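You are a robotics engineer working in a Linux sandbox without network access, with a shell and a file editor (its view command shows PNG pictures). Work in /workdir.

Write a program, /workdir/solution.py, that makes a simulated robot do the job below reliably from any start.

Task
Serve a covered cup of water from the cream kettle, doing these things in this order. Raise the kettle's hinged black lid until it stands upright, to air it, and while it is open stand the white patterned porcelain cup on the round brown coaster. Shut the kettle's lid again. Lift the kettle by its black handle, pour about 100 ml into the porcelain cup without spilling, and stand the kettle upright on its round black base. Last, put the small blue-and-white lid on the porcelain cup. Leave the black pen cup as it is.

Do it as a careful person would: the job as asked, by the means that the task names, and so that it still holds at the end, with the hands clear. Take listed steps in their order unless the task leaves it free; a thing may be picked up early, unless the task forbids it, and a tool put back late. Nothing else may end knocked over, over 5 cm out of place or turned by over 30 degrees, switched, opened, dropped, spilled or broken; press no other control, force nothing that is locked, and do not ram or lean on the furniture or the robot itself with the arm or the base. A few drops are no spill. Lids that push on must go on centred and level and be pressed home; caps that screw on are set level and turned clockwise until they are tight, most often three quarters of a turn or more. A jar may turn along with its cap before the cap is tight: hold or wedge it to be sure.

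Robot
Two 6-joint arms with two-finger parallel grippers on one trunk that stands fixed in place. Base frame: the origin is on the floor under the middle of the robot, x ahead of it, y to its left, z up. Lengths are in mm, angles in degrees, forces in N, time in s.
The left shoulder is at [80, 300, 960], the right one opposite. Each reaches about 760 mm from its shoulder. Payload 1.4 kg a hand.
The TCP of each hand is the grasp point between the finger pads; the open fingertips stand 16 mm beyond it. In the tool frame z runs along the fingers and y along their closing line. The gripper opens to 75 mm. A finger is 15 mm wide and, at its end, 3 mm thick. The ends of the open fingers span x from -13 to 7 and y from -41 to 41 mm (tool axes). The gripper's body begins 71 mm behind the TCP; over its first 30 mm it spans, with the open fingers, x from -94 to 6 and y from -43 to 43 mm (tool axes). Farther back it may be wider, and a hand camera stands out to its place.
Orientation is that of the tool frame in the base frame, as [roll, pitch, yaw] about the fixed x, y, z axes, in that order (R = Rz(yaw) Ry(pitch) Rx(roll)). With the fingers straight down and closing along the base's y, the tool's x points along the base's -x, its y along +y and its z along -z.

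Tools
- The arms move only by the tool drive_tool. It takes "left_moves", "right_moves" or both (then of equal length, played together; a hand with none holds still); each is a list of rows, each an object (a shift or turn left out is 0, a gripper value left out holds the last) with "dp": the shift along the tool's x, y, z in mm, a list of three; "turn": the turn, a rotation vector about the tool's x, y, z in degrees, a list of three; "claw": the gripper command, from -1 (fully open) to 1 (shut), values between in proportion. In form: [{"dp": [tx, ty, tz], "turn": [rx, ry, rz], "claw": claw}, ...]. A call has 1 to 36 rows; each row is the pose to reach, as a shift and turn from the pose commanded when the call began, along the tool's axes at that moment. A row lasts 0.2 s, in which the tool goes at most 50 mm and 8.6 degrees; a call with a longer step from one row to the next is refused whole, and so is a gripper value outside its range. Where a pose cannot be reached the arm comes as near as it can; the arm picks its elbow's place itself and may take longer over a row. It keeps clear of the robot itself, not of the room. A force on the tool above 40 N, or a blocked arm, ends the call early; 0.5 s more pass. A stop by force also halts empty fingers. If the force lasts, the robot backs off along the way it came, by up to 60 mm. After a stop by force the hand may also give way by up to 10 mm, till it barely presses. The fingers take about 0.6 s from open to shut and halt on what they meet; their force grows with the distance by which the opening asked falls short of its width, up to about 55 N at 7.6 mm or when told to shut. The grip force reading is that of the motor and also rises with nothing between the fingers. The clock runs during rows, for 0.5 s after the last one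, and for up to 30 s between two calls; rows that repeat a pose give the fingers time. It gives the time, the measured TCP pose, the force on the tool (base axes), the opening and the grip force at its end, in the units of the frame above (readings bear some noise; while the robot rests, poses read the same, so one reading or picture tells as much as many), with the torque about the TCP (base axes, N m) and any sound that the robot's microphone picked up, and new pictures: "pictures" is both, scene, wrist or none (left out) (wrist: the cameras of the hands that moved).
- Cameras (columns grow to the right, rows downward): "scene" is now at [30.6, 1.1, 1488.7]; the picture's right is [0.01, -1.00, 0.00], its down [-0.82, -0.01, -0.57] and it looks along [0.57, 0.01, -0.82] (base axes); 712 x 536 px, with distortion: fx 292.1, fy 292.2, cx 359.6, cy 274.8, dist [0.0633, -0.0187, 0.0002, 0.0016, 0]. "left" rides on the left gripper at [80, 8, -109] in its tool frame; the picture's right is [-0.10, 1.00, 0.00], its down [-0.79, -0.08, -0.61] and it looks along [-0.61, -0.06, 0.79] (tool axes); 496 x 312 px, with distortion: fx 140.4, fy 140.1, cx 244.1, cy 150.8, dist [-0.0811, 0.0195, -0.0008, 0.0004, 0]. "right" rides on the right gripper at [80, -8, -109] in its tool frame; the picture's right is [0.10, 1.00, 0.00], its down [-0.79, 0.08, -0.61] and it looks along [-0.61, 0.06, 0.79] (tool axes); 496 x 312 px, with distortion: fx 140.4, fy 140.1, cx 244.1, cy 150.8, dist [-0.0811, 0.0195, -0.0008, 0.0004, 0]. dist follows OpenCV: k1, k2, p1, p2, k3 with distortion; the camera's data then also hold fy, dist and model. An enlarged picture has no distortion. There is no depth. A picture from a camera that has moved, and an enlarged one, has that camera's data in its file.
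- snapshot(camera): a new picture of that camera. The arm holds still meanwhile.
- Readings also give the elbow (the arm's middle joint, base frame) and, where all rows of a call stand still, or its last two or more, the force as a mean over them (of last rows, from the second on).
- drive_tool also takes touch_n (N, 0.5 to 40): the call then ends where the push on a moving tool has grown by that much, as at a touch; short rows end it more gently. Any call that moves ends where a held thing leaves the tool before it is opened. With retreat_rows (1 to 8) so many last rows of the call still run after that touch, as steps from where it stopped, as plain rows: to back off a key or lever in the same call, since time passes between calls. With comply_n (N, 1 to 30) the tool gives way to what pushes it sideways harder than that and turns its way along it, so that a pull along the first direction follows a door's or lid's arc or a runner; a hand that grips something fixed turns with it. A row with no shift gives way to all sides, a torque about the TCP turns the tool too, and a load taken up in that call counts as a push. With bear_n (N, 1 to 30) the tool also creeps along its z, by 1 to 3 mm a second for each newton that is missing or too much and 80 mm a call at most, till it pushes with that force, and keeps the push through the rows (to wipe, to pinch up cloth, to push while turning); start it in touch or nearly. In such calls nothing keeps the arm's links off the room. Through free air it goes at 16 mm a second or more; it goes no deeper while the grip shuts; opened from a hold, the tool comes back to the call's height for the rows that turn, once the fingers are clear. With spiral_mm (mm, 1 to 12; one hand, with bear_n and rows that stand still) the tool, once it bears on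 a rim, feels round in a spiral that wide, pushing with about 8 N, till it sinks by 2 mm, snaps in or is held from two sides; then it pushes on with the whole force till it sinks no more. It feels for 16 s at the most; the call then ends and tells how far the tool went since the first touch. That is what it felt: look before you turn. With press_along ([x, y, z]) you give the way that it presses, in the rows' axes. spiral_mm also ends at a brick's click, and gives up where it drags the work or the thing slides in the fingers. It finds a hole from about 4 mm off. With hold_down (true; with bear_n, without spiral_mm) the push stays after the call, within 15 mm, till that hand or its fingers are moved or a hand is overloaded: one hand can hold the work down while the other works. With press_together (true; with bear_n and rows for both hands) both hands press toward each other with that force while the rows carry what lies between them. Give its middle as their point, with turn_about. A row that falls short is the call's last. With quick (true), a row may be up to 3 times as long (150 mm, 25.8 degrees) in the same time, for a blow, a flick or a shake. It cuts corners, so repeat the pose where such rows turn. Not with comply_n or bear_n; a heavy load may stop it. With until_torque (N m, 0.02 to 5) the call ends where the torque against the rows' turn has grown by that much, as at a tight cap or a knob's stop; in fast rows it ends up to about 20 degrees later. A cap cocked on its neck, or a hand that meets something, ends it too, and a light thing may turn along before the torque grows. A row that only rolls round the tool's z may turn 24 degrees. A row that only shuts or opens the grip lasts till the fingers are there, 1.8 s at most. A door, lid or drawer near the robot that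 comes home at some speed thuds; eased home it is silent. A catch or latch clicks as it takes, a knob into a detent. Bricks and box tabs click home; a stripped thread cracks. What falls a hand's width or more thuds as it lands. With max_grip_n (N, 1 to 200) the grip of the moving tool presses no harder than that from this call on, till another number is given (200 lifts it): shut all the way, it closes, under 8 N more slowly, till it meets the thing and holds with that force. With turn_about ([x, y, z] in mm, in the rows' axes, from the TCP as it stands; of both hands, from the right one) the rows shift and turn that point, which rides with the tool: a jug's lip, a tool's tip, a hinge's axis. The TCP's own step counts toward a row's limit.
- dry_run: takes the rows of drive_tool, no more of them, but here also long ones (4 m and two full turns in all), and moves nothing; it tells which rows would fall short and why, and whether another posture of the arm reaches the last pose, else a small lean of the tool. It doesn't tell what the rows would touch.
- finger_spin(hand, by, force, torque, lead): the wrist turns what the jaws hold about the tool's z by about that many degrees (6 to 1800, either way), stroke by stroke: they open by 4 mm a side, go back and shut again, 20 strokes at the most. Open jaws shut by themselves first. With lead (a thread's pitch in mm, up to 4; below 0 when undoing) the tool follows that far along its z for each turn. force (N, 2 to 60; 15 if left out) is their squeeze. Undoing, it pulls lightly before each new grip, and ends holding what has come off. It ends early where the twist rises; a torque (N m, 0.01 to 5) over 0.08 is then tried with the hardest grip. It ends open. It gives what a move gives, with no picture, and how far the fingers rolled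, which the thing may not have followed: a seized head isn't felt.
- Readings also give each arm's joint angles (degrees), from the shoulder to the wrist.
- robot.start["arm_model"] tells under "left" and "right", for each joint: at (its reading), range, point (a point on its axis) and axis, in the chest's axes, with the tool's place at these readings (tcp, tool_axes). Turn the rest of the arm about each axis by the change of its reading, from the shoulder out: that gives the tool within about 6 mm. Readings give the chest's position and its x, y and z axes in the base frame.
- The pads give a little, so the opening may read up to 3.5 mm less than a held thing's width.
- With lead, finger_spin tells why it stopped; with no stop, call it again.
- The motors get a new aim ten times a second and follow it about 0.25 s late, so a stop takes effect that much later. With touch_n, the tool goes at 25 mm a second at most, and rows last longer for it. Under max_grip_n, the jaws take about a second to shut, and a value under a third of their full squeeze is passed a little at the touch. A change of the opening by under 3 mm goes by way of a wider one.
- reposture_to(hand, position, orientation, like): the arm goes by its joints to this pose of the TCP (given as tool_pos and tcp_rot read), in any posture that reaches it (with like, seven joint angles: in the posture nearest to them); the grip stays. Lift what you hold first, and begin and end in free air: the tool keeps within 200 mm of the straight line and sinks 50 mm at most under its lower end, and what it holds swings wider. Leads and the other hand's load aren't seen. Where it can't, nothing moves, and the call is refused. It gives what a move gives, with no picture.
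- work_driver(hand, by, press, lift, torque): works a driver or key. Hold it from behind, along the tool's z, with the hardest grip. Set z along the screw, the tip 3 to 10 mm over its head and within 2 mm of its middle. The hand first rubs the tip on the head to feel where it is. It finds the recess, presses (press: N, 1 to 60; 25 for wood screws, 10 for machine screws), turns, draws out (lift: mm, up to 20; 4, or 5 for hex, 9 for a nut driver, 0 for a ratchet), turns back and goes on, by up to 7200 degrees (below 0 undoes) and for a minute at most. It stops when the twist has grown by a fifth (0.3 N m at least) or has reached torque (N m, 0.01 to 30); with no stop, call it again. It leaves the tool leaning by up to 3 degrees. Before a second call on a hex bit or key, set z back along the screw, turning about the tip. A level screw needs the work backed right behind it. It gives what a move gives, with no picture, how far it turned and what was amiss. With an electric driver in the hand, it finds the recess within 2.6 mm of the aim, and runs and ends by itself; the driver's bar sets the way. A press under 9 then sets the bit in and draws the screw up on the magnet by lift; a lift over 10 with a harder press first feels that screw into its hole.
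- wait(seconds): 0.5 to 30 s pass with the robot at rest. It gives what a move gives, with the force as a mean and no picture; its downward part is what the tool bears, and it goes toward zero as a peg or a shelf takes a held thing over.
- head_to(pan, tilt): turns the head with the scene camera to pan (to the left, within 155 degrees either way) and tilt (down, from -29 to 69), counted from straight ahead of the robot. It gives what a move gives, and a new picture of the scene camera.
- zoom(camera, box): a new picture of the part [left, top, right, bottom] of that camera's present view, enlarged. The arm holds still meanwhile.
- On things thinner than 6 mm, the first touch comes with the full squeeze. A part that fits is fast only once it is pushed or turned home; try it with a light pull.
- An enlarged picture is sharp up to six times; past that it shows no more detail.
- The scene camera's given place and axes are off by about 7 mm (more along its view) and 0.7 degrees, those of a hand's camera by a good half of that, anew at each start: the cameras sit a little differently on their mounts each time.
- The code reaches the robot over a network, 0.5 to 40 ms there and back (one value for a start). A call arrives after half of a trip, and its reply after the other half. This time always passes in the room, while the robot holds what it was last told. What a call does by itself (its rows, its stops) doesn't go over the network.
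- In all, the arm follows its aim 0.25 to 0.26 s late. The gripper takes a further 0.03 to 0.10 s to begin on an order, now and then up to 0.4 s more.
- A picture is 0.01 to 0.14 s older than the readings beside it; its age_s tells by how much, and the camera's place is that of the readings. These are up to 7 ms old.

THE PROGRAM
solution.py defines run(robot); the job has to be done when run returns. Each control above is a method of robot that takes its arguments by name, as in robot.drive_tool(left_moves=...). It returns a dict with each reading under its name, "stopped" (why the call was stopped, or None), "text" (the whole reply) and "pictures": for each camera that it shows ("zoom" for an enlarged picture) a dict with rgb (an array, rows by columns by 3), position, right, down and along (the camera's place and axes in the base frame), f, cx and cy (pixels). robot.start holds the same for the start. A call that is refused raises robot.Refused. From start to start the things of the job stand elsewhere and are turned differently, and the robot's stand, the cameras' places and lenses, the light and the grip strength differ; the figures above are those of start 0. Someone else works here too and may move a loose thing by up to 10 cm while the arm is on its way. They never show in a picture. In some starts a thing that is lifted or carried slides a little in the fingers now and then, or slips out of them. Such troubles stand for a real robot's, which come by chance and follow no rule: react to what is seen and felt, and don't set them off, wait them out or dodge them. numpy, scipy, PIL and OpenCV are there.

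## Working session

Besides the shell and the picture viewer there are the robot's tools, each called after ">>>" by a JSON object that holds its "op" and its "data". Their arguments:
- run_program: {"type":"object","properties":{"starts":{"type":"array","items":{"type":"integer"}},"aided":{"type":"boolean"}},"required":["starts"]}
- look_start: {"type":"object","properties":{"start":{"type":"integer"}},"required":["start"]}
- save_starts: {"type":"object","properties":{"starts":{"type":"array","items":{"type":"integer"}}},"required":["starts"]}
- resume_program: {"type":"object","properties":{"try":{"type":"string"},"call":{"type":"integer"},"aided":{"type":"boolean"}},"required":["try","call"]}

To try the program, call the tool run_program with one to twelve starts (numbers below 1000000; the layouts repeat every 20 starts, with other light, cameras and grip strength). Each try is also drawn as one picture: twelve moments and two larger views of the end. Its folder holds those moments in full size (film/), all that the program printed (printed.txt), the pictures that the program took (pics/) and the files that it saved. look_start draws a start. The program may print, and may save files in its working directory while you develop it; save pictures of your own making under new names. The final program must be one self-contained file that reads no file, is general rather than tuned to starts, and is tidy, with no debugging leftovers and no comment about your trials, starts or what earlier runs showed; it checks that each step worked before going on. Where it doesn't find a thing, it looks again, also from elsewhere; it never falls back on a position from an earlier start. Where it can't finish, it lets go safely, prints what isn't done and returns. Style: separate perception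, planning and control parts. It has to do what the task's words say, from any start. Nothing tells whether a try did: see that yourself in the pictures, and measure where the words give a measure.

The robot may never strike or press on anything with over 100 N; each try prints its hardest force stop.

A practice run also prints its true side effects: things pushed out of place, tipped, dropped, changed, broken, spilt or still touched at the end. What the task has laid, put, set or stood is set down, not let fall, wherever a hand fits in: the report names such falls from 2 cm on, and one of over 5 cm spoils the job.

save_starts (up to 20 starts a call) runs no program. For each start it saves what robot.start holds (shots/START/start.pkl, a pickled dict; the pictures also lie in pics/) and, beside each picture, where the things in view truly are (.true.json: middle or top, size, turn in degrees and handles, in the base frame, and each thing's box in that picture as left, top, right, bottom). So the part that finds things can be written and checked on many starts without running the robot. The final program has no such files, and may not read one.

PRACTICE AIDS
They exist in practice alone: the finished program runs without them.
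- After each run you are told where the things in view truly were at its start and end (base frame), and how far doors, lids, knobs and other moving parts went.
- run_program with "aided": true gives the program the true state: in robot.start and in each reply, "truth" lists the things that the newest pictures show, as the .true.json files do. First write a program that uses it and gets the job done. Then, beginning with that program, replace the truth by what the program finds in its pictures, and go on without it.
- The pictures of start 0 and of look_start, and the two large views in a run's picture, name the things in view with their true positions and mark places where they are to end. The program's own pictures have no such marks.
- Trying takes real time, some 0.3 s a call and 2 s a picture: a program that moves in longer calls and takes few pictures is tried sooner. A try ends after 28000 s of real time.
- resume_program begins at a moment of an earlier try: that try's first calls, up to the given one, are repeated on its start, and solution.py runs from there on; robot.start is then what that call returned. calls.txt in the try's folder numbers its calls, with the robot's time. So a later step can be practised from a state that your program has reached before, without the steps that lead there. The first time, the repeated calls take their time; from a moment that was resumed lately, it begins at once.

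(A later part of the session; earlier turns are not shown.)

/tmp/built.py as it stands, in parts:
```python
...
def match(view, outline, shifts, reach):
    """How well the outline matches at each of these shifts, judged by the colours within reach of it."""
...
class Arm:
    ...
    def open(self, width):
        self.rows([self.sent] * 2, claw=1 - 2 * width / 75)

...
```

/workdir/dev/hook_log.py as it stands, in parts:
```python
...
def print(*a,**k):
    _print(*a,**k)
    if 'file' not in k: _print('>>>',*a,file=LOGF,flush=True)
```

```bash
cd /workdir; cat src/a_geometry.py src/b_shapes.py
```

```text
"""Serve a covered cup of water from the kettle.

The parts, in order: geometry, the known shapes, perception, planning, control, and the job itself.
Lengths are in mm, angles in degrees and forces in N, in the robot's base frame unless noted.
"""
import time
from collections import Counter
from contextlib import suppress
from itertools import product
from typing import Callable, NamedTuple

import cv2
import numpy as np
from scipy.spatial.distance import cdist
from scipy.spatial.transform import Rotation


class Trouble(Exception):
    """A step did not go as planned."""


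# ======================================================================================
# Geometry
# ======================================================================================

X, Y, UP = np.eye(3)
SIDES = ("left", "right")
norm = np.linalg.norm


def other_side(side):
    return SIDES[1 - SIDES.index(side)]


def unit(v):
    return v / norm(v, axis=-1, keepdims=True)


def matrix(turn):
    return cv2.Rodrigues(np.radians(np.asarray(turn, float)))[0]


def turn_of(R):
    return Rotation.from_matrix(R).as_rotvec(degrees=True)


def rot(axis, angle):
    return matrix(axis * angle)


def sin(angle):
    return np.sin(np.radians(angle))


def cos(angle):
    return np.cos(np.radians(angle))


def flat(bearing):
    """Level unit vectors at these bearings."""
    return np.stack([cos(bearing), sin(bearing), np.zeros(np.shape(bearing))], -1)


def bearing_of(v):
    return np.degrees(np.arctan2(v[1], v[0]))


def angle_between(a, b):
    return np.degrees(np.arccos(np.clip(a @ b, -1, 1)))


def apart(a, b):
    """Level distance between two points."""
    return norm((a - b)[..., :2], axis=-1)


class Pose(NamedTuple):
    p: np.ndarray
    R: np.ndarray = np.eye(3)

    def __matmul__(self, other):
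        return Pose(self.at(other.p), self.R @ other.R)

    def at(self, points):
        return np.asarray(points, float) @ self.R.T + self.p

    def inverse(self):
        return Pose(-self.R.T @ self.p, self.R.T)

    def shifted(self, shift):
        return Pose(self.p + shift, self.R)

    def backed(self, distance):
        return self.shifted(-distance * self.R[:, 2])

    def turned(self, R, centre):
        return Pose(centre + R @ (self.p - centre), R @ self.R)

    def gap(self, other):
        """Distance and angle to another pose."""
        return norm(other.p - self.p), norm(turn_of(other.R @ self.R.T))

    def towards(self, other, part):
        turn = turn_of(other.R @ self.R.T)
        return Pose(self.p + part * (other.p - self.p), matrix(part * turn) @ self.R)

    def squared(self):
        """With the rounding errors taken out of its axes."""
        return Pose(self.p, matrix(turn_of(self.R)))

    def upright(self):
        return Pose(self.p, rot(UP, bearing_of(self.R[:, 1]) - 90))


def subdivide(poses, step, turn):
    """The way through these poses, without the first, in steps of limited length and angle."""
    way = []
    for a, b in zip(poses, poses[1:]):
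        distance, angle = a.gap(b)
        count = int(max(distance / step, angle / turn)) + 1
        way += [a.towards(b, (i + 1) / count) for i in range(count)]
    return way


def tool_axes(heading, pitch, roll=0.0):
    """Fingers along a heading and pitched down; with no roll they close level, camera below."""
    return rot(UP, heading) @ rot(Y, pitch + 90) @ rot(UP, roll)


class Chain:
    """Kinematics of one arm: azimuth, shoulder, elbow, wrist pitch, wrist yaw, roll."""

    UPPER, FORE, LINK, HAND, OFFSET, NECK, BEND = 264.0, 252.2, 74.0, 166.3, 44.0, 20.0, 13.8
    LOW = np.array([-148, -88, 2, -88, -88, -118.0])
    HIGH = np.array([148, 118, 175, 88, 88, 118.0])
    STIFFNESS = np.radians([80, 80, 80, 10, 10, 10])  # N m per degree

    def __init__(self, side):
        self.sign = 1 if side == "left" else -1
        self.root = np.array([60.0, 300.0 * self.sign, 960.0])

    def solve(self, pose, least_fold=0):
        """Joint angles for a tool pose, and the room (mm) that is left to the arm's limits."""
        x, z = pose.R[:, 0], pose.R[:, 2]
        wrist = pose.p - self.OFFSET * x - self.HAND * z - self.root
        azimuth = bearing_of(wrist)
        out = flat(azimuth)
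        link = np.degrees(np.arctan2(z @ out, z[2])) % 360
        a, b = wrist @ out - self.NECK - self.LINK * sin(link), wrist[2] - self.LINK * cos(link)
        span = np.hypot(a, b)
        fold = (span ** 2 - self.UPPER ** 2 - self.FORE ** 2) / (2 * self.UPPER * self.FORE)
        fold = np.degrees(np.arccos(np.clip(fold, -1, cos(least_fold))))
        lean = np.arctan2(self.FORE * sin(fold), self.UPPER + self.FORE * cos(fold))
        shoulder, elbow = np.degrees(np.arctan2(a, b) - lean), fold + self.BEND
        plain = cos(link) * out - sin(link) * UP
        roll = np.degrees(np.arctan2(-pose.R[:, 1] @ plain, x @ plain))
        yaw = 90 - angle_between(z, flat(azimuth + 90))
        q = np.array([azimuth, shoulder, elbow, link - shoulder - elbow, yaw, roll])
        return q, min(self.UPPER + self.FORE - span, 2 * (q - self.LOW).min(), 2 * (self.HIGH - q).min())

    def joints(self, pose):
        return self.solve(pose)[0]

    def room(self, pose):
        return self.solve(pose)[1]

    def nearest(self, pose):
        """The pose, or as near to it as the arm comes without being stretched straight."""
        return self.pose(self.solve(pose, 14)[0])

    def skeleton(self, q):
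        """Shoulder, elbow, wrist pitch joint and wrist yaw joint."""
        out = flat(q[0])
        slopes = np.array([90, q[1], q[1] + q[2] - self.BEND, q[1:4].sum()])[:, None]
        lengths = np.array([self.NECK, self.UPPER, self.FORE, self.LINK])[:, None]
        return self.root + np.cumsum(lengths * (sin(slopes) * out + cos(slopes) * UP), axis=0)

    def pose(self, q):
        R = rot(UP, q[0]) @ rot(Y, q[1:4].sum()) @ rot(X, -q[4]) @ rot(UP, q[5])
        return Pose(self.skeleton(q)[-1] + R @ [self.OFFSET, 0, self.HAND], R)

    def sag(self, q, weight, centre):
        """How far the joints lag their command under a weight whose centre is given in the tool frame."""
        shoulder, elbow, pitch, yaw = self.skeleton(q)
        pose, across = self.pose(q), flat(q[0] + 90)
        axes = np.array([UP, across, across, across, -rot(across, q[1:4].sum()) @ flat(q[0]), pose.R[:, 2]])
        levers = pose.at(centre) - np.array([self.root, shoulder, elbow, pitch, yaw, yaw])
        return weight * np.cross(axes, levers)[:, 2] / 1000 / self.STIFFNESS


CHAINS = {side: Chain(side) for side in SIDES}


# ======================================================================================
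# The known shapes. A thing's frame has its origin at the middle of its foot; the
# kettle's x axis points to its spout.
# ======================================================================================

DESK = 780.0
CUP_RADIUS, CUP_BORE, CUP_HEIGHT = 37.75, 33.6, 85.0
CUP_LID_HEIGHT = 32.0
COASTER_RADIUS, COASTER_HEIGHT = 63.5, 8.0
BASE_RADIUS, BASE_HEIGHT, BASE_FLOOR = 90.4, 22.0, 16.5
PEN_CUP_RADIUS, PEN_CUP_HEIGHT = 36.0, 106.0
KETTLE_RADIUS, KETTLE_WEIGHT, KETTLE_CENTRE = 78.0, 11.5, (-16, 0, 70)
LIP = np.array([77.0, 0.0, 194.0])
HINGE = np.array([-62.0, 0.0, 199.0])
KNOB = np.array([12.6, 0.0, 221.8])
TOP_BAR = np.array([-75.0, 0.0, 178.0])
LID_OPEN = 82.0

# What each thing is to be stood on, with that support's radius and height, and how far off centre will do.
SUPPORTS = {"cup": ("coaster", COASTER_RADIUS, COASTER_HEIGHT, 18),
            "kettle": ("base", BASE_RADIUS, BASE_FLOOR, 12),
            "cup lid": ("cup", CUP_RADIUS, CUP_HEIGHT, 6)}

# Upright cylinders (x, y, radius, height) that enclose each standing thing.
POSTS = {
    "kettle": [(0, 0, 80, 90), (0, 0, 72, 165), (0, 0, 64, 204), (13, 0, 13, 228), (66, 0, 14, 196),
               (-92, 0, 14, 191), (-122, 0, 16, 182), (-50, 88, 20, 30)],
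    "cup": [(0, 0, 39, CUP_HEIGHT)],
    "cup lid": [(0, 0, 40, 18), (0, 0, 10, CUP_LID_HEIGHT)],
    "coaster": [(0, 0, COASTER_RADIUS, COASTER_HEIGHT)],
    "base": [(0, 0, BASE_RADIUS, BASE_HEIGHT)],
    "pen cup": [(0, 0, 39, PEN_CUP_HEIGHT + 7)],
}
OPEN_LID_POSTS = [(-62, 0, 40, 300), (-52, 45, 20, 300), (-52, -45, 20, 300)]
# The windmill and the figurines that stand behind the pen cup, measured from it.
ORNAMENT_POSTS = [(107, -106, 25, 300), (132, -70, 28, 285), (82, -142, 28, 285), (260, -160, 130, 215)]


def ring(radius, height, count):
    return flat(np.arange(count) * 360 / count) * radius + height * UP


def balls(points, radius):
    return np.column_stack([points, np.broadcast_to(radius, len(points))])


def placed(pose, shape):
    return balls(pose.at(shape[:, :3]), shape[:, 3])


# Balls (x, y, z, radius) that fill whatever moves.
BALLS = {
    "kettle": np.vstack([[(0, 0, 78, 74), (0, 0, 138, 67), (62, 0, 184, 14), (13, 0, 220, 13),
                          (-55, 92, 24, 16), (-120, 0, 60, 20), (-122, 0, 110, 18), (-115, 0, 160, 22)],
                         balls(ring(69, 9, 24), 12), balls(ring(48, 190, 10), 14)]),
    "cup": np.vstack([[(0, 0, 46, 38)], balls(ring(20, 8, 6), 8), balls(ring(30, 77, 8), 8)]),
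    "cup lid": np.vstack([[(0, 0, 16, 16)], balls(ring(31, 9, 14), 9), balls(ring(19, 11, 8), 9)]),
}
FINGERS = np.array([(x, sign * y, z, r) for sign in (1, -1)
                    for x, y, z, r in ((0, 22, 8, 8), (-12, 24, -16, 18), (-32, 26, -48, 28))])
PALM = np.array([(-64, 28, -86, 34), (-64, -28, -86, 34), (-22, 28, -86, 32), (-22, -28, -86, 32),
                 (-44, 0, -122, 38), (-44, 0, -166, 42), (-88, 0, -166, 36)], float)


def camera_mount(side):
    return np.array([80.0, 8.0 * CHAINS[side].sign, -109.0])


def hand_balls(side):
    """The gripper's body and the camera on its stalk."""
    return np.vstack([PALM, balls(camera_mount(side) - np.outer((70, 52, 34, 18, 0), X), (8, 8, 8, 8, 19))])


def arm_balls(side, pose):
    """The whole arm but for its fingers. The forearm starts from the far end of a block at the elbow."""
    chain = CHAINS[side]
    q = chain.joints(pose)
    shoulder, elbow, pitch, yaw = chain.skeleton(q)
    block = pitch - 245 * (sin(q[1] + q[2]) * flat(q[0]) + cos(q[1] + q[2]) * UP)
    parts = np.linspace(0.15, 0.85, 6)[:, None]
    return np.vstack([placed(pose, hand_balls(side)),
                      balls([shoulder, elbow, block, pitch, (pitch + yaw) / 2], [55, 60, 64, 42, 40]),
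                      balls(shoulder + parts * (elbow - shoulder), 40),
                      balls(block + parts * (pitch - block), np.linspace(44, 36, 6))])


def hidden(eye, points, shape):
    """Which of the points these balls hide from the eye."""
    sight = eye - points
    offset = shape[None, :, :3] - points[:, None]
    part = np.clip(np.einsum("pbk,pk->pb", offset, sight) / (sight ** 2).sum(1)[:, None], 0, 1)
    return (norm(offset - part[..., None] * sight[:, None], axis=2) < shape[:, 3]).any(1)


def lid_pose(kettle, angle):
    """The kettle's frame, carried along with its lid when that is raised."""
    return kettle @ Pose(np.zeros(3)).turned(rot(Y, -angle), HINGE)


class Scene(NamedTuple):
    """Where the things stand, how far the kettle's lid is raised, and where the head is."""
    things: dict
    lid_angle: float
    eye: np.ndarray

    def frame(self, name):
        return lid_pose(self.things["kettle"], self.lid_angle) if name == "kettle lid" else self.things[name]

    def having(self, name, pose):
        return self._replace(things={**self.things, name: pose})

    def without(self, name):
        return self._replace(things={other: pose for other, pose in self.things.items() if other != name})

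    def shifted(self, shift):
        return self._replace(things={name: pose.shifted(shift) for name, pose in self.things.items()})

    def under(self, point, name):
        """What the named thing would rest on at this point; None is the desk."""
        support, radius, _, _ = SUPPORTS[name]
        return support if support in self.things and apart(point, self.things[support].p) < radius else None

    def seat(self, name):
        """Where the named thing's foot belongs."""
        support, _, height, _ = SUPPORTS[name]
        return self.things[support].p + height * UP

    def seated(self, name):
        """Whether the head sees the thing at its seat. It judges directions better than distances."""
        support, _, _, tolerance = SUPPORTS[name]
        if name not in self.things or support not in self.things:
            return False
        sight, seat = self.things[name].p - self.eye, self.seat(name) - self.eye
        return norm(sight * seat[2] / sight[2] - seat) < tolerance and abs(sight[2] - seat[2]) < 20
```

```bash
cd /workdir; ls runs/034_start17 | head -20 | tr '\n' ' '; n=$(grep -n "slipped" runs/034_start17/log.txt | head -1 | cut -d: -f1); sed -n "$((n-22)),$((n+50))p" runs/034_start17/log.txt | sed 's/ q \[.*lead/ lead/' | cut -c1-200
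```

```text
calls.txt d001_calibrate.pkl d002_calibrate.pkl d003_confirm.pkl d004_confirm.pkl d005_confirm.pkl d006_confirm.pkl d007_confirm.pkl d008_confirm.pkl d009_confirm.pkl d010_confirm.pkl d011_close_up.pkl d012_close_up.pkl d013_close_up.pkl d014_confirm.pkl d015_confirm.pkl d016_confirm.pkl d017_confirm.pkl d018_confirm.pkl d019_confirm.pkl     #138 155.2 driv l [575.9 138.2 954.4] F [-1.7  0.6  3.3] w 51.0 0.1  
d052 155.2 confirm kettle scene 0.76/0.66 at [660.6 217.8 774.9] lid 0 err [-0.5 -2.6 -5.2] [-0.2  0.5  0.3] 0.3s 
d053 155.2 close_up left kettle 0.86/0.81 moved [5.9 3.3 5.9] [ 2.6  0.4 -0.3] 0.2s 
    #141 157.4 driv l [615.8 142.7 960.4] F [-4.5  1.4  1.4] w 46.3 0.1  
    #142 158.3 driv l [615.  144.1 956.2] F [ 1.4 -1.8 -1. ] w 46.3 0.0  
    #143 159.3 driv l [614.9 141.8 959.5] F [-2.3  1.9 -1.2] w 46.3 0.1  
    #144 160.2 driv l [615.9 144.9 959.8] F [ 1.3 -2.  -1.4] w 46.3 0.1  
    #145 161.1 driv l [614.  143.1 956.7] F [-0.6  0.5  1.9] w 46.3 0.1  
    #146 162.1 driv l [616.8 143.5 960. ] F [-2.5  0.3 -1.6] w 46.3 0.0  
    #147 163.0 driv l [614.7 143.3 960.5] F [ 0.7 -0.2  0.4] w 46.3 0.1  
d054 163.0 close_up left kettle 0.85/0.71 moved [-1.4 -1.3  0.1] [ 0.1 -0.1 -0.1] 0.1s 
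    #149 164.5 driv l [644.  142.3 959.6] F [-4.2  0.5  1.8] w 46.3 0.0  
d055 164.5 close_up left kettle 0.80/0.59 moved [1.  2.5 0.2] [ 0.  -0.   0.1] 0.1s 
    #151 166.0 driv l [666.  145.8 960.4] F [-7.   1.7  2.5] w 46.3 0.2  
    #152 167.1 driv l [666.9 145.9 959.6] F [-3.6  1.5  0.3] w 24.6 56.7  
    #153 167.9 repo l [666.9 145.8 960.8] F [-4.9  1.1 -1. ] w 24.6 57.2   lead [0.25, -0.53, -1.06, -1.87, -0.41, 3.53] W 2.875 goalerr [ 0.9 -0.1  1.7]
    #154 168.6 repo l [667.2 146.  962.2] F [-5.1  1.3 -4.2] w 24.6 57.4   lead [0.21, -1.59, -1.78, -4.52, -0.35, 5.3] W 5.75 goalerr [1.2 0.1 3.1]
    #155 169.4 repo l [667.2 145.3 963.8] F [ 1.8 -1.5 -9.1] w 24.6 57.2   lead [0.23, -2.57, -2.61, -7.26, -0.15, 6.62] W 8.625 goalerr [ 1.2 -0.6  4.7]
    #156 170.2 repo l [667.6 145.4 964.8] F [ -0.4  -1.6 -10.7] w 24.6 56.8   lead [0.17, -3.63, -3.36, -10.22, 0.04, 7.25] W 11.5 goalerr [ 1.6 -0.5  5.7]
    #157 170.9 repo l [667.6 145.4 966.4] F [ -3.7   0.7 -11.2] w 24.6 56.9   lead [0.21, -6.24, -3.43, -10.7, -0.02, 6.62] W 11.5 goalerr [ 1.4 -0.5 -4.3]
    #158 171.7 repo l [667.7 151.9 992.7] F [-2.2  0.1 -5.9] w 32.5 0.0   lead [-0.08, -5.13, -3.23, -11.52, -1.15, 3.9] W 11.5 goalerr [ 1.2  6.  10.3]
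d056 173.8 follow kettle 0.70/0.37 err [-1.3 -4.2 -4.3] [-0.5  0.5 -0.3] moved [ -3.6 -19.1 -17.3] [-0.1  9.3  3.7] tilt 8.5  1.7s 
>>> While trying to pour the water: the kettle has slipped in the fingers.
d057 173.8 follow kettle 0.71/0.37 err [-2.  -4.5 -4. ] [-0.5  0.6 -0.2] moved [-0.7 -0.3  0.4] [ 0.1 -0.   0.1] tilt 8.4  0.1s 
    #163 176.5 repo l [669.  133.8 983.9] F [-3.7  2.4 -8.3] w 27.7 56.9   lead [-0.27, -3.6, -3.87, -10.81, 0.28, 7.22] W 11.5 goalerr [-0.8 -0.7 -0.1]
    #164 177.3 repo l [672.9 121.9 981.5] F [-8.1  5.2 -9.5] w 27.7 57.1   lead [-0.28, -3.97, -3.91, -9.98, 0.63, 7.82] W 11.5 goalerr [-0.3 -1.5 -3.1]
    #165 178.2 repo l [673.7 120.7 991.7] F [  6.1  -3.6 -17.9] w 27.7 57.4   lead [-0.31, -6.23, -3.91, -10.71, 0.38, 7.97] W 11.5 goalerr [ 0.7 -1.9 -8.5]
    #166 178.9 repo l [ 673.1  120.4 1010.6] F [  3.5  -1.4 -15.9] w 27.7 56.3   lead [-0.28, -6.07, -4.05, -10.82, 0.31, 8.11] W 11.5 goalerr [ 0.2 -1.5 -5.2]
    #167 179.7 repo l [ 671.1  123.3 1018.1] F [  7.4  -4.6 -14.1] w 27.7 57.1   lead [0.39, -6.1, -2.24, -11.98, -0.21, 6.94] W 11.5 goalerr [-0.4 -2.   2. ]
    #168 180.5 repo l [ 669.1  133.9 1014.5] F [  7.8  -3.6 -14. ] w 27.7 57.3   lead [0.12, -6.41, -2.49, -12.28, -0.23, 6.9] W 11.5 goalerr [ 0.3  1.8 -2.1]
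d058 180.5 follow kettle 0.70/0.40 err [-3.  -3.8 -4.7] [-0.5  0.9  0.1] moved [-1.  -1.6 -0.7] [ 0.4  0.  -0.1] tilt 0.2  0.1s 
    #170 181.5 repo l [ 666.8  136.4 1016.8] F [  5.8  -4.2 -11.5] w 27.7 57.0   lead [0.29, -6.14, -2.53, -13.21, -0.27, 7.34] W 11.5 goalerr [-0.5 -0.7 -0.7]
    #171 182.3 repo l [ 666.6  136.4 1002.5] F [-5.1  1.1 -8.5] w 27.7 57.1   lead [0.33, -3.76, -2.35, -12.64, -0.31, 7.39] W 11.5 goalerr [-0.7 -0.7  7.6]
d059 182.3 follow kettle 0.70/0.42 err [-2.2 -4.  -3. ] [-0.6  0.7 -0.2] moved [ 0.9 -0.4  2.4] [-0.3  0.1 -0.2] tilt 1.6  0.2s 
    #173 183.2 repo l [666.5 137.5 991.4] F [-2.2  1.5 -8.8] w 27.7 56.5   lead [0.19, -3.84, -2.58, -12.76, -0.02, 7.37] W 11.5 goalerr [-0.8  0.5  2. ]
    #174 184.0 repo l [666.6 137.7 983.9] F [-0.5  0.3 -8.7] w 27.7 56.8   lead [0.08, -3.83, -2.73, -12.79, 0.42, 7.34] W 11.5 goalerr [-0.8  0.7  0.1]
    #175 184.7 repo l [666.5 137.3 978.6] F [-0.4  0.  -8.6] w 27.7 57.2   lead [0.06, -3.73, -2.82, -12.76, 0.48, 7.4] W 11.5 goalerr [-0.9  0.3  0.3]
d060 184.7 follow kettle 0.74/0.38 err [-2.2 -3.2 -4.1] [-0.2  0.6  0.4] moved [ 0.3  0.8 -0.2] [-0.1 -0.2  0.3] tilt 0.1  0.1s 
    #177 185.7 repo l [666.8 137.5 974. ] F [-1.5  0.3 -8.8] w 27.7 57.0   lead [0.24, -3.44, -2.89, -13.14, -0.27, 7.15] W 11.5 goalerr [-0.3  0.6  1.2]
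    #178 186.4 repo l [666.9 137.7 966. ] F [-2.6  0.7 -8.2] w 27.7 57.0   lead [0.2, -3.59, -3.0, -13.21, -0.34, 7.39] W 11.5 goalerr [-0.2  0.8 -2.8]
    #179 187.2 repo l [666.8 137.9 966.5] F [-1.6  1.  -7.5] w 27.7 56.8   lead [0.16, -3.18, -3.1, -13.01, -0.21, 7.39] W 11.5 goalerr [-0.3  1.   1.7]
    #180 187.9 repo l [666.9 137.6 966.5] F [-4.6  2.5 -6.6] w 27.7 56.7   lead [0.18, -2.96, -3.09, -12.79, -0.25, 7.09] W 11.5 goalerr [-0.2  0.7  5.7]
    #181 188.7 repo l [667.  137.1 964.8] F [-6.   2.  -1.9] w 27.6 56.3   lead [0.21, -1.75, -2.27, -9.92, -0.2, 5.25] W 8.625 goalerr [-0.1  0.2  6.5]
    #182 189.5 repo l [667.6 136.8 963.1] F [-9.   2.8  1.8] w 27.6 56.9   lead [0.19, -0.66, -1.34, -6.96, -0.08, 3.47] W 5.75 goalerr [ 0.5 -0.1  7.3]
    #183 190.2 repo l [667.7 136.4 961.5] F [-3.8  1.8  1.2] w 27.6 57.2   lead [0.16, 0.32, -0.62, -3.27, 0.22, 1.84] W 2.875 goalerr [ 0.6 -0.5  8.2]
    #184 191.0 repo l [667.5 136.2 960.1] F [-3.8  2.2  6. ] w 27.4 57.2   lead [0.19, 1.5, 0.07, -0.09, 0.2, 0.12] W 0.0 goalerr [ 0.4 -0.7  9.3]
    #185 191.8 repo l [667.5 135.7 961.2] F [ 1.  -0.2  0.2] w 27.4 57.1   lead [0.02, 0.11, 0.0, -0.01, 0.09, 0.06] W 0.0 goalerr [ 0.  -0.5  1.1]
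    #186 192.9 driv l [667.6 136.  961.1] F [ 0.  -0.7 -0.5] w 45.5 0.0  
    #187 195.1 driv l [581.8 140.3 954.1] F [ 3.  -1.1 -2.8] w 45.5 0.1  
    #188 202.9 driv l [ 240.6  389.  1032.2] F [ 1.2 -1.  -1.2] w 45.5 0.1  
d061 202.9 confirm kettle scene 0.81/1.00 at [663.2 216.6 775.4] lid 0 err [ 0.2 -3.4 -4.5] [-0.3  0.1 -0.2] 0.3s 
d062 202.9 confirm cup scene 0.91/1.00 at [552.2  20.9 788.6] err [-2.8 -3.1  1.1] 0.1s 
d063 202.9 confirm cup lid scene 0.98/1.00 at [ 486.6 -136.1  778.7] err [-2.4 -3.1 -1.3] 0.1s 
d064 202.9 confirm coaster scene 0.99/0.79 at [547.7  16.2 780.2] err [-2.3 -3.8  0.2] 0.1s 
d065 202.9 confirm base scene 0.75/0.74 at [748.   35.9 776.4] err [-2.  -4.1 -3.6] 0.1s 
d066 202.9 confirm pen cup scene 0.59/1.00 at [ 566.  -289.2  775.2] err [ 1.  -4.2 -4.8] 0.1s 
    #195 205.0 driv l [ 240.6  389.  1032.3] F [ 1.4  0.1 -1. ] w 45.5 0.2  
    #196 212.7 driv l [578.5 139.7 953.6] F [-3.5  0.3  2.2] w 45.5 0.0  
d067 212.7 confirm kettle scene 0.77/0.68 at [664.  217.6 774.9] lid 0 err [ 0.6 -2.5 -5. ] [-0.1  0.1  0.2] 0.3s 
d068 212.7 close_up left kettle 0.86/0.82 moved [6.2 3.2 5.6] [ 2.8  0.4 -0.3] 0.2s 
    #199 214.8 driv l [617.6 142.6 959.3] F [-4.9  1.9  1.9] w 45.5 0.0  
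d069 214.8 close_up left kettle 0.83/0.71 moved [-0.3  0.9  0.3] [ 0. -0.  0.] 0.1s 
    #201 216.3 driv l [647.8 144.6 959.6] F [-4.9  1.8  0.8] w 45.5 0.1  
d070 216.3 close_up left kettle 0.81/0.58 moved [-0.4  0.4  0.4] [-0.  -0.2 -0.1] 0.1s 
    #203 217.7 driv l [669.  144.6 960.9] F [-7.9  3.1  3.1] w 45.5 0.1  
    #204 218.7 driv l [668.6 146.6 958.1] F [-1.5  0.2  3.9] w 45.5 0.1  
    #205 219.8 driv l [668.8 146.1 959.2] F [-0.7  0.8  1.1] w 23.9 57.3  
    #206 220.6 repo l [668.7 146.2 960.6] F [ 1.3 -1.1 -2.3] w 23.9 56.9   lead [0.12, -0.52, -0.2, -2.27, 0.07, 4.14] W 2.875 goalerr [0.2 0.6 1.4]
    #207 221.4 repo l [668.5 145.1 961.6] F [ 0.4 -0.6 -3.9] w 23.9 56.9   lead [0.19, -1.61, -0.95, -5.14, 0.21, 5.82] W 5.75 goalerr [ 0.  -0.5  2.4]
    #208 222.1 repo l [669.  145.7 963.2] F [ 1.2 -1.5 -8.1] w 23.9 57.2   lead [0.07, -2.61, -1.67, -8.25, 0.45, 7.15] W 8.625 goalerr [0.5 0.1 4. ]
    #209 222.9 repo l [668.6 146.8 965.5] F [  1.3  -0.3 -10.1] w 23.9 57.4   lead [0.12, -3.76, -2.29, -11.19, -0.14, 7.21] W 11.5 goalerr [0.1 1.2 6.3]
    #210 223.7 repo l [668.5 147.5 966.2] F [ 10.5  -4.9 -18.1] w 23.9 56.6   lead [0.08, -6.08, -2.5, -10.35, -0.21, 6.43] W 11.5 goalerr [-0.1  1.8 -4.6]
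    #211 224.4 repo l [669.  146.8 975.6] F [  1.6   0.3 -16.2] w 23.9 56.6   lead [0.07, -6.13, -3.11, -11.16, 0.07, 6.31] W 11.5 goalerr [ 0.4  0.9 -6.7]
```

```bash
cd /workdir; cat src/c3_eyes.py; grep -n -A22 "def slipped_grips" src/*.py
```

```text
# ======================================================================================
# Perception, third part: what the job asks of the cameras
# ======================================================================================

SURE = {"kettle": 0.5, "cup": 0.6, "cup lid": 0.65, "coaster": 0.65, "base": 0.45, "pen cup": 0.5}  # least scores
DESK_CORNERS = np.array(list(product((420, 950), (-520, 520), [DESK])))


def hull(name, pose, lid_angle=0.0):
    """Points that enclose a thing."""
    posts = POSTS[name] + (OPEN_LID_POSTS if name == "kettle" and lid_angle > 10 else [])
    return pose.at(np.vstack([ring(radius, z, 8) + (x, y, 0) for x, y, radius, top in posts for z in (0, top)]))


def spread_of(name, shift, turn):
    return (shift, shift, shift, turn, turn, turn if name == "kettle" else FIXED)


def desk_spread(name, camera):
    rise, lean = (10, 0.7) if camera == "scene" else (25, 3)
    return (25, 25, rise, lean, lean, 10 if name == "kettle" else FIXED)


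def is_sure(name, fit, strictness=1.0):
    """Whether a fit is good enough; the less of the thing shows, the better that has to fit."""
    return fit.share > 0.15 and fit.score > strictness * (SURE[name] + 0.8 * max(0, 0.45 - fit.share))


class Eyes:
    """The head's camera gives the scene. A hand's camera gives things as that hand's readings would have them."""

    def __init__(self, link):
        self.link = link
        self.pictures = dict(link.reading["pictures"])
        self.starts = {side: link.hand(side) for side in SIDES}
        self.shifts = {camera: np.zeros(3) for camera in self.pictures}  # the errors found in their places
        self.finger_scores = dict.fromkeys(SIDES, 0.4)  # that a new calibration has to beat

    def turn_head(self, pan, tilt):
        self.pictures["scene"] = self.link.call("head_to", pan=pan, tilt=tilt)["pictures"]["scene"]

    def look(self, camera, points, border):
        """An enlarged view of these points, with a border in mm."""
        plain, shift = View(self.pictures[camera]), self.shifts[camera]
        seen = np.vstack([points + sign * border * axis for axis in np.eye(3) for sign in (1, -1)])
        if camera != "scene":
            hand = self.link.hand(camera)
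            seen, shift = (self.starts[camera] @ hand.inverse()).at(seen), hand.R @ shift
        pixels = plain.project(seen)
        low = np.clip(pixels.min(0), 0, plain.size - 30)
        box = [int(value) for value in (*low, *np.clip(pixels.max(0), low + 30, plain.size))]
        view = View(self.link.call("zoom", camera=camera, box=box)["pictures"]["zoom"], shift)
        view.blockers = np.vstack([self.robot_balls(side, camera) for side in SIDES])
        return view

    def robot_balls(self, side, camera):
        hand = self.link.hand(side)
        fingers = placed(hand, finger_balls(self.link.width(side)))
        return np.vstack([fingers, placed(hand, PALM[2:4]) if side == camera else arm_balls(side, hand)])

    @staticmethod
    def block(view, things, but):
        view.blockers = np.vstack([view.blockers] + [placed(pose, BALLS[name]) for name, pose in things.items()
                                                     if name in BALLS and name != but])
        return view

    def calibrate(self, side):
        """Find how a hand's camera sits on its mount from the fingers in its picture; tell whether they fit well."""
        hand, width = self.link.hand(side), self.link.width(side)
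        view = self.look(side, hand.at(finger_balls(width)[:8, :3]), 18)
        view.blockers = view.blockers[:0]
        fit = fit_fingers(view, hand, width)
        if fit.score > self.finger_scores[side]:
            self.finger_scores[side] = fit.score
            self.shifts[side] = self.shifts[side] - hand.inverse().at(fit.pose.p)
        return fit.score > 0.8

    # ---- the scene

    def confirm(self, name, guess, scene, camera):
        """The scene with this thing as the camera sees it near the guess, or None if it isn't there."""
        view = self.block(self.look(camera, hull(name, guess, LID_OPEN), 30), scene.things, name)
        spread = desk_spread(name, camera)
        fit = lock_on(view, shape_of(name, scene.lid_angle), guess, 21, spread)
        if name == "kettle":
            scene = scene._replace(lid_angle=best_lid_angle(view, fit.pose))
            fit = refine(view, shape_of(name, scene.lid_angle), fit.pose, guess, spread, (4, 2.5, 2))
        return scene.having(name, fit.pose.upright()) if is_sure(name, fit) else None

    def search(self, name, scene, camera="scene"):
        """The scene with this thing wherever the camera sees it on the desk, or None."""
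        view = self.block(self.look(camera, DESK_CORNERS, 60), scene.things, name)
        for fit in candidates(view, name, scene.lid_angle, desk_spread(name, camera))[:3]:
            found = self.confirm(name, fit.pose.upright(), scene, camera)
            if found:
                return found
        return None

    def screened(self, name, scene):
        """Whether the arms or the other things hide this thing's place from the head."""
        view = View(self.pictures["scene"], self.shifts["scene"])
        view.blockers = np.vstack([self.robot_balls(side, "scene") for side in SIDES])
        outline = shape_of(name)(scene.things[name].inverse().at(view.eye)).placed(scene.things[name])
        return self.block(view, scene.things, name).shows(outline.points).mean() < 0.4

    def find(self, name, scene):
        """The scene brought up to date for this thing, which is left out if it is gone from sight."""
        if name not in scene.things:
            return self.search(name, scene) or scene
        return (self.confirm(name, scene.things[name], scene, "scene") or self.search(name, scene)
                or (scene if self.screened(name, scene) else scene.without(name)))

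    def survey(self, scene):
        for name in SURE:
            scene = self.find(name, scene)
        return scene

    def first_survey(self):
        """What the head finds, with its height corrected so that the things stand on the desk."""
        self.turn_head(0, 48)
        scene = Scene({}, 0.0, np.array(self.pictures["scene"]["position"], float))
        for _ in range(2):
            scene = self.survey(scene)
            error = np.median([pose.p[2] - DESK for pose in scene.things.values()] or [0]) * UP
            self.shifts["scene"], scene = self.shifts["scene"] - error, scene.shifted(-error)
        return scene

    # ---- what the hands' cameras see

    def search_aside(self, side, name, scene):
        """Like search, with a hand's camera. The kettle, where it is known, ties that view to the head's."""
        found = self.search(name, scene, side)
        if found is None:
            return scene
        pose = found.things[name]
        if "kettle" in scene.things:
            with suppress(Trouble):
                kettle = scene.things["kettle"]
                pose = kettle @ self.close_up(side, "kettle", kettle, 60, scene.lid_angle).inverse() @ pose
        return found.having(name, Pose(np.append(pose.p[:2], DESK), pose.upright().R))

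    def close_up(self, side, name, guess, leeway, lid_angle=0.0, others=None):
        """A standing thing, as a hand's camera sees it near the guess."""
        view = self.block(self.look(side, hull(name, guess, lid_angle), leeway), others or {}, name)
        fit = lock_on(view, shape_of(name, lid_angle), guess, leeway, spread_of(name, leeway, leeway / 5))
        if not is_sure(name, fit, 0.85):
            raise Trouble(f"the {side} hand's camera does not find the {name}")
        return fit.pose

    def grip(self, side, name, grip):
        """The hand's pose in the frame of the small thing that it holds, or None if that isn't seen well."""
        hand = self.link.hand(side)
        guesses = [hand @ other.inverse() for other in slipped_grips(name, grip)]
        fit = track(self.look(side, hull(name, guesses[0]), 30), name, guesses, 6)
        return fit.pose.inverse() @ hand if is_sure(name, fit, 0.8) else None

    def follow(self, name, guesses, scene):
        """A held thing as the head sees it, or None where too little of it shows. The likeliest guess comes first."""
        view = self.block(self.look("scene", hull(name, guesses[0]), 60), scene.things, name)
        fit = track(view, name, guesses, 18)
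        return fit.pose if is_sure(name, fit) else None

    def water(self, camera, cup, others):
        """How much water (ml) the cup holds. Its pose is given as this camera has it."""
        view = self.block(self.look(camera, hull("cup", cup), 9), others, "cup")
        fit = lock_on(view, shape_of("cup"), cup, 9, spread_of("cup", 9, 1))
        if not is_sure("cup", fit, 0.85):
            raise Trouble("the cup is not seen where the water is to go")
        view.blockers = view.blockers[:0]
        return volume_at(water_level(view, fit.pose))


def track(view, name, guesses, leeway):
    """Fit a thing at the first guess; unless that fits well, try the others that match best."""
    shape, spread = shape_of(name), spread_of(name, leeway, 6)
    fits = [lock_on(view, shape, guesses[0], leeway, spread)]
    if not is_sure(name, fits[0], 1.1):
        shifts = np.array(list(product((-6, 0, 6), repeat=2))) @ view.axes[:2]
        scores = [match(view, in_sight(view, shape, pose), shifts, 4).max() for pose in guesses]
        fits += [lock_on(view, shape, guesses[k], leeway, spread) for k in np.argsort(scores)[-5:]]
    return max(fits, key=lambda fit: fit.score)


def slipped_grips(name, grip):
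    """The grip, then where else the hand may be on a thing that has slid in its fingers."""
    if name != "kettle":
        return [grip] + [grip.turned(rot(grip.R[:, 1], turn), grip.p).backed(back)
                         for turn, back in product(range(-40, 41, 10), (0, 6))]
    shifts = [np.array([x, grip.p[1], z]) - grip.p for x, z in [(-78, 178)] + HANDLE[1:6]]
    return [grip] + [grip.turned(rot(Y, nod) @ rot(UP, swing), grip.p).shifted(shift)
                     for shift, nod, swing in product(shifts, range(-70, 51, 10), (-12, 0, 12))]


src/c3_eyes.py:184:def slipped_grips(name, grip):
src/c3_eyes.py-185-    """The grip, then where else the hand may be on a thing that has slid in its fingers."""
src/c3_eyes.py-186-    if name != "kettle":
src/c3_eyes.py-187-        return [grip] + [grip.turned(rot(grip.R[:, 1], turn), grip.p).backed(back)
src/c3_eyes.py-188-                         for turn, back in product(range(-40, 41, 10), (0, 6))]
src/c3_eyes.py-189-    shifts = [np.array([x, grip.p[1], z]) - grip.p for x, z in [(-78, 178)] + HANDLE[1:6]]
src/c3_eyes.py-190-    return [grip] + [grip.turned(rot(Y, nod) @ rot(UP, swing), grip.p).shifted(shift)
src/c3_eyes.py-191-                     for shift, nod, swing in product(shifts, range(-70, 51, 10), (-12, 0, 12))]
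src/c3_eyes.py-192-
src/c3_eyes.py-193-
```

```bash
cd /workdir; cat > dev/slips.py <<'EOF'
import glob,re
for f in sorted(glob.glob('/workdir/runs/0[2-5]*/log.txt')+glob.glob('/workdir/runs/0[12]*/printed.txt')+glob.glob('/workdir/runs/030*/printed.txt')):
    t0=None; last=None; out=[]
    for l in open(f):
        m=re.match(r'\s+#(\d+) ([\d.]+) (\w+) (\w) \[(.*?)\].* w ([\d.]+) ([\d.]+) .*W ([\d.]+)',l)
        if not m: continue
        n,t,k,s,p,w,ff,W=m.groups(); t,w,ff,W=map(float,(t,w,ff,W))
        if W>11:
            if t0 is None: t0=t; last=w
            if abs(w-last)>1.2 or ff<25: out.append('#%s +%.1fs z%.0f w%.1f->%.1f f%.0f'%(n,t-t0,float(p.split()[2]),last,w,ff))
            last=w
        elif W==0: t0=None
    if out: print(f.split('/')[-2],out[:5])
EOF
python dev/slips.py; grep -l "W 11.5" runs/*/log.txt | wc -l
```

```text
034_start17 ['#158 +1.5s z993 w24.6->32.5 f0', '#163 +6.3s z984 w32.5->27.7 f57']
042_start24 ['#156 +4.4s z1009 w24.1->31.8 f6', '#157 +5.2s z1011 w31.8->25.8 f55', '#260 +69.7s z1080 w25.8->23.0 f56']
048_start62 ['#299 +97.7s z1115 w23.4->0.0 f0']
048_start77 ['#162 +21.2s z1076 w24.1->26.7 f57']
52
```

```bash
cd /workdir
cat > solution.py <<'EOF'
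def run(robot):
    r = robot.start
    for i in range(6):
        T = {t['name']: t for t in r.get('truth', [])}
        print(r.get('t'), r.get('right_tool_pos'), r.get('right_width'), r.get('right_finger_force'), r.get('right_joint angles'), T.get('kettle', {}).get('tilt'), T.get('kettle', {}).get('centre'))
        robot.wait(seconds=0.5)
        r = robot.head_to(pan=0, tilt=48)
EOF
```

```text
(no output)
```

>>> {"op": "resume_program", "data": {"try": "054_start311", "call": 174, "aided": true}}

```text
start 311: the program ran to its end; ended at 190 s after 12 calls; force stops 0; side effects: kettle is still touched; picture: runs/055_start311/film.png
truly, at the start (base frame, mm): kettle lid middle [711.0, 67.0, 979.0], turned to -0.0 degrees (shut 0.0, open 82.0); porcelain cup middle [676.0, -264.0, 823.0], turned -173.0 degrees; coaster middle [539.0, -68.0, 784.0], turned 97.0 degrees; kettle middle [710.0, 39.0, 878.0], turned -90.0 degrees; kettle base top [800.0, -110.0, 797.0], turned 90.0 degrees; cup lid middle [550.0, -194.0, 796.0], turned 86.0 degrees; pen cup middle [615.0, -435.0, 836.0], turned -90.0 degrees; receipt pad middle [548.0, 513.0, 798.0], turned -98.0 degrees; envelope middle [550.0, 511.0, 794.0], turned -105.0 degrees; envelope middle [551.0, 509.0, 790.0], turned -110.0 degrees; notebook middle [615.0, -485.0, 783.0], turned -90.0 degrees; kettle switch middle [613.0, 15.0, 802.0], turned to -0.0 degrees (shut 0.0, open 14.0); paper stack middle [684.0, 515.0, 784.0], turned -93.0 degrees; tissue roll middle [705.0, 562.0, 839.0], turned -90.0 degrees; brass windmill middle [735.0, -550.0, 921.0], turned -125.0 degrees; windmill rotor middle [722.0, -541.0, 1011.0], turned to 0.0 degrees (shut 0.0, open 360.0)
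truly, at the end (base frame, mm): kettle lid middle [705.0, 119.0, 992.0], turned to -0.0 degrees (shut 0.0, open 82.0); porcelain cup middle [543.0, -65.0, 830.0], turned -150.0 degrees; coaster middle [539.0, -68.0, 784.0], turned 97.0 degrees; kettle middle [712.0, 37.0, 927.0], turned -85.0 degrees; kettle base top [800.0, -110.0, 797.0], turned 90.0 degrees; cup lid middle [550.0, -194.0, 796.0], turned 86.0 degrees; kettle switch middle [622.0, -34.0, 878.0], turned to -0.0 degrees (shut 0.0, open 14.0); kettle base middle [800.0, -110.0, 791.0], turned -90.0 degrees; receipt pad middle [548.0, 513.0, 798.0], turned -98.0 degrees; envelope middle [550.0, 511.0, 794.0], turned -105.0 degrees; envelope middle [551.0, 509.0, 790.0], turned -110.0 degrees; bull figurine middle [917.0, 334.0, 862.0], turned -80.0 degrees
truly, parts that move: kettle lid turns from 0 (shut) to 82 (open) degrees: -0 at the start, -0 to 82 on the way, -0 at the end; kettle switch turns from 0 (shut) to 14 (open) degrees: -0 at the start, -0 to -0 on the way, -0 at the end; windmill rotor turns from 0 (shut) to 360 (open) degrees: 0 at the start, 0 to 0 on the way, 0 at the end; right shallow desk drawer slides from 0 (shut) to 360 (open) mm: 0 at the start, 0 to 0 on the way, 0 at the end; right top desk drawer slides from 0 (shut) to 360 (open) mm: 0 at the start, 0 to 0 on the way, 0 at the end
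177.3 [727.1, 10.3, 1015.6] 31.2 7.3 [31.5, 64.5, 0.0, 45.4, -8.5, 133.3, 107.6] 14 [711.0, 57.0, 928.0]
179.4 [727.0, 12.7, 1026.8] 27.6 52.2 [31.7, 64.5, 0.0, 45.1, -10.3, 133.5, 109.7] 36 [712.0, 38.0, 927.0]
181.4 [727.1, 12.7, 1026.7] 27.6 52.2 [31.7, 64.5, 0.0, 45.1, -10.3, 133.5, 109.7] 36 [712.0, 38.0, 927.0]
183.4 [727.1, 12.7, 1026.7] 27.6 52.0 [31.7, 64.5, 0.0, 45.1, -10.3, 133.5, 109.7] 36 [712.0, 38.0, 927.0]
185.5 [727.2, 12.6, 1026.6] 27.6 52.1 [31.7, 64.5, 0.0, 45.1, -10.3, 133.5, 109.7] 36 [712.0, 38.0, 927.0]
187.5 [727.2, 12.6, 1026.5] 27.6 52.0 [31.7, 64.5, 0.0, 45.0, -10.3, 133.5, 109.7] 36 [712.0, 37.0, 927.0]
```

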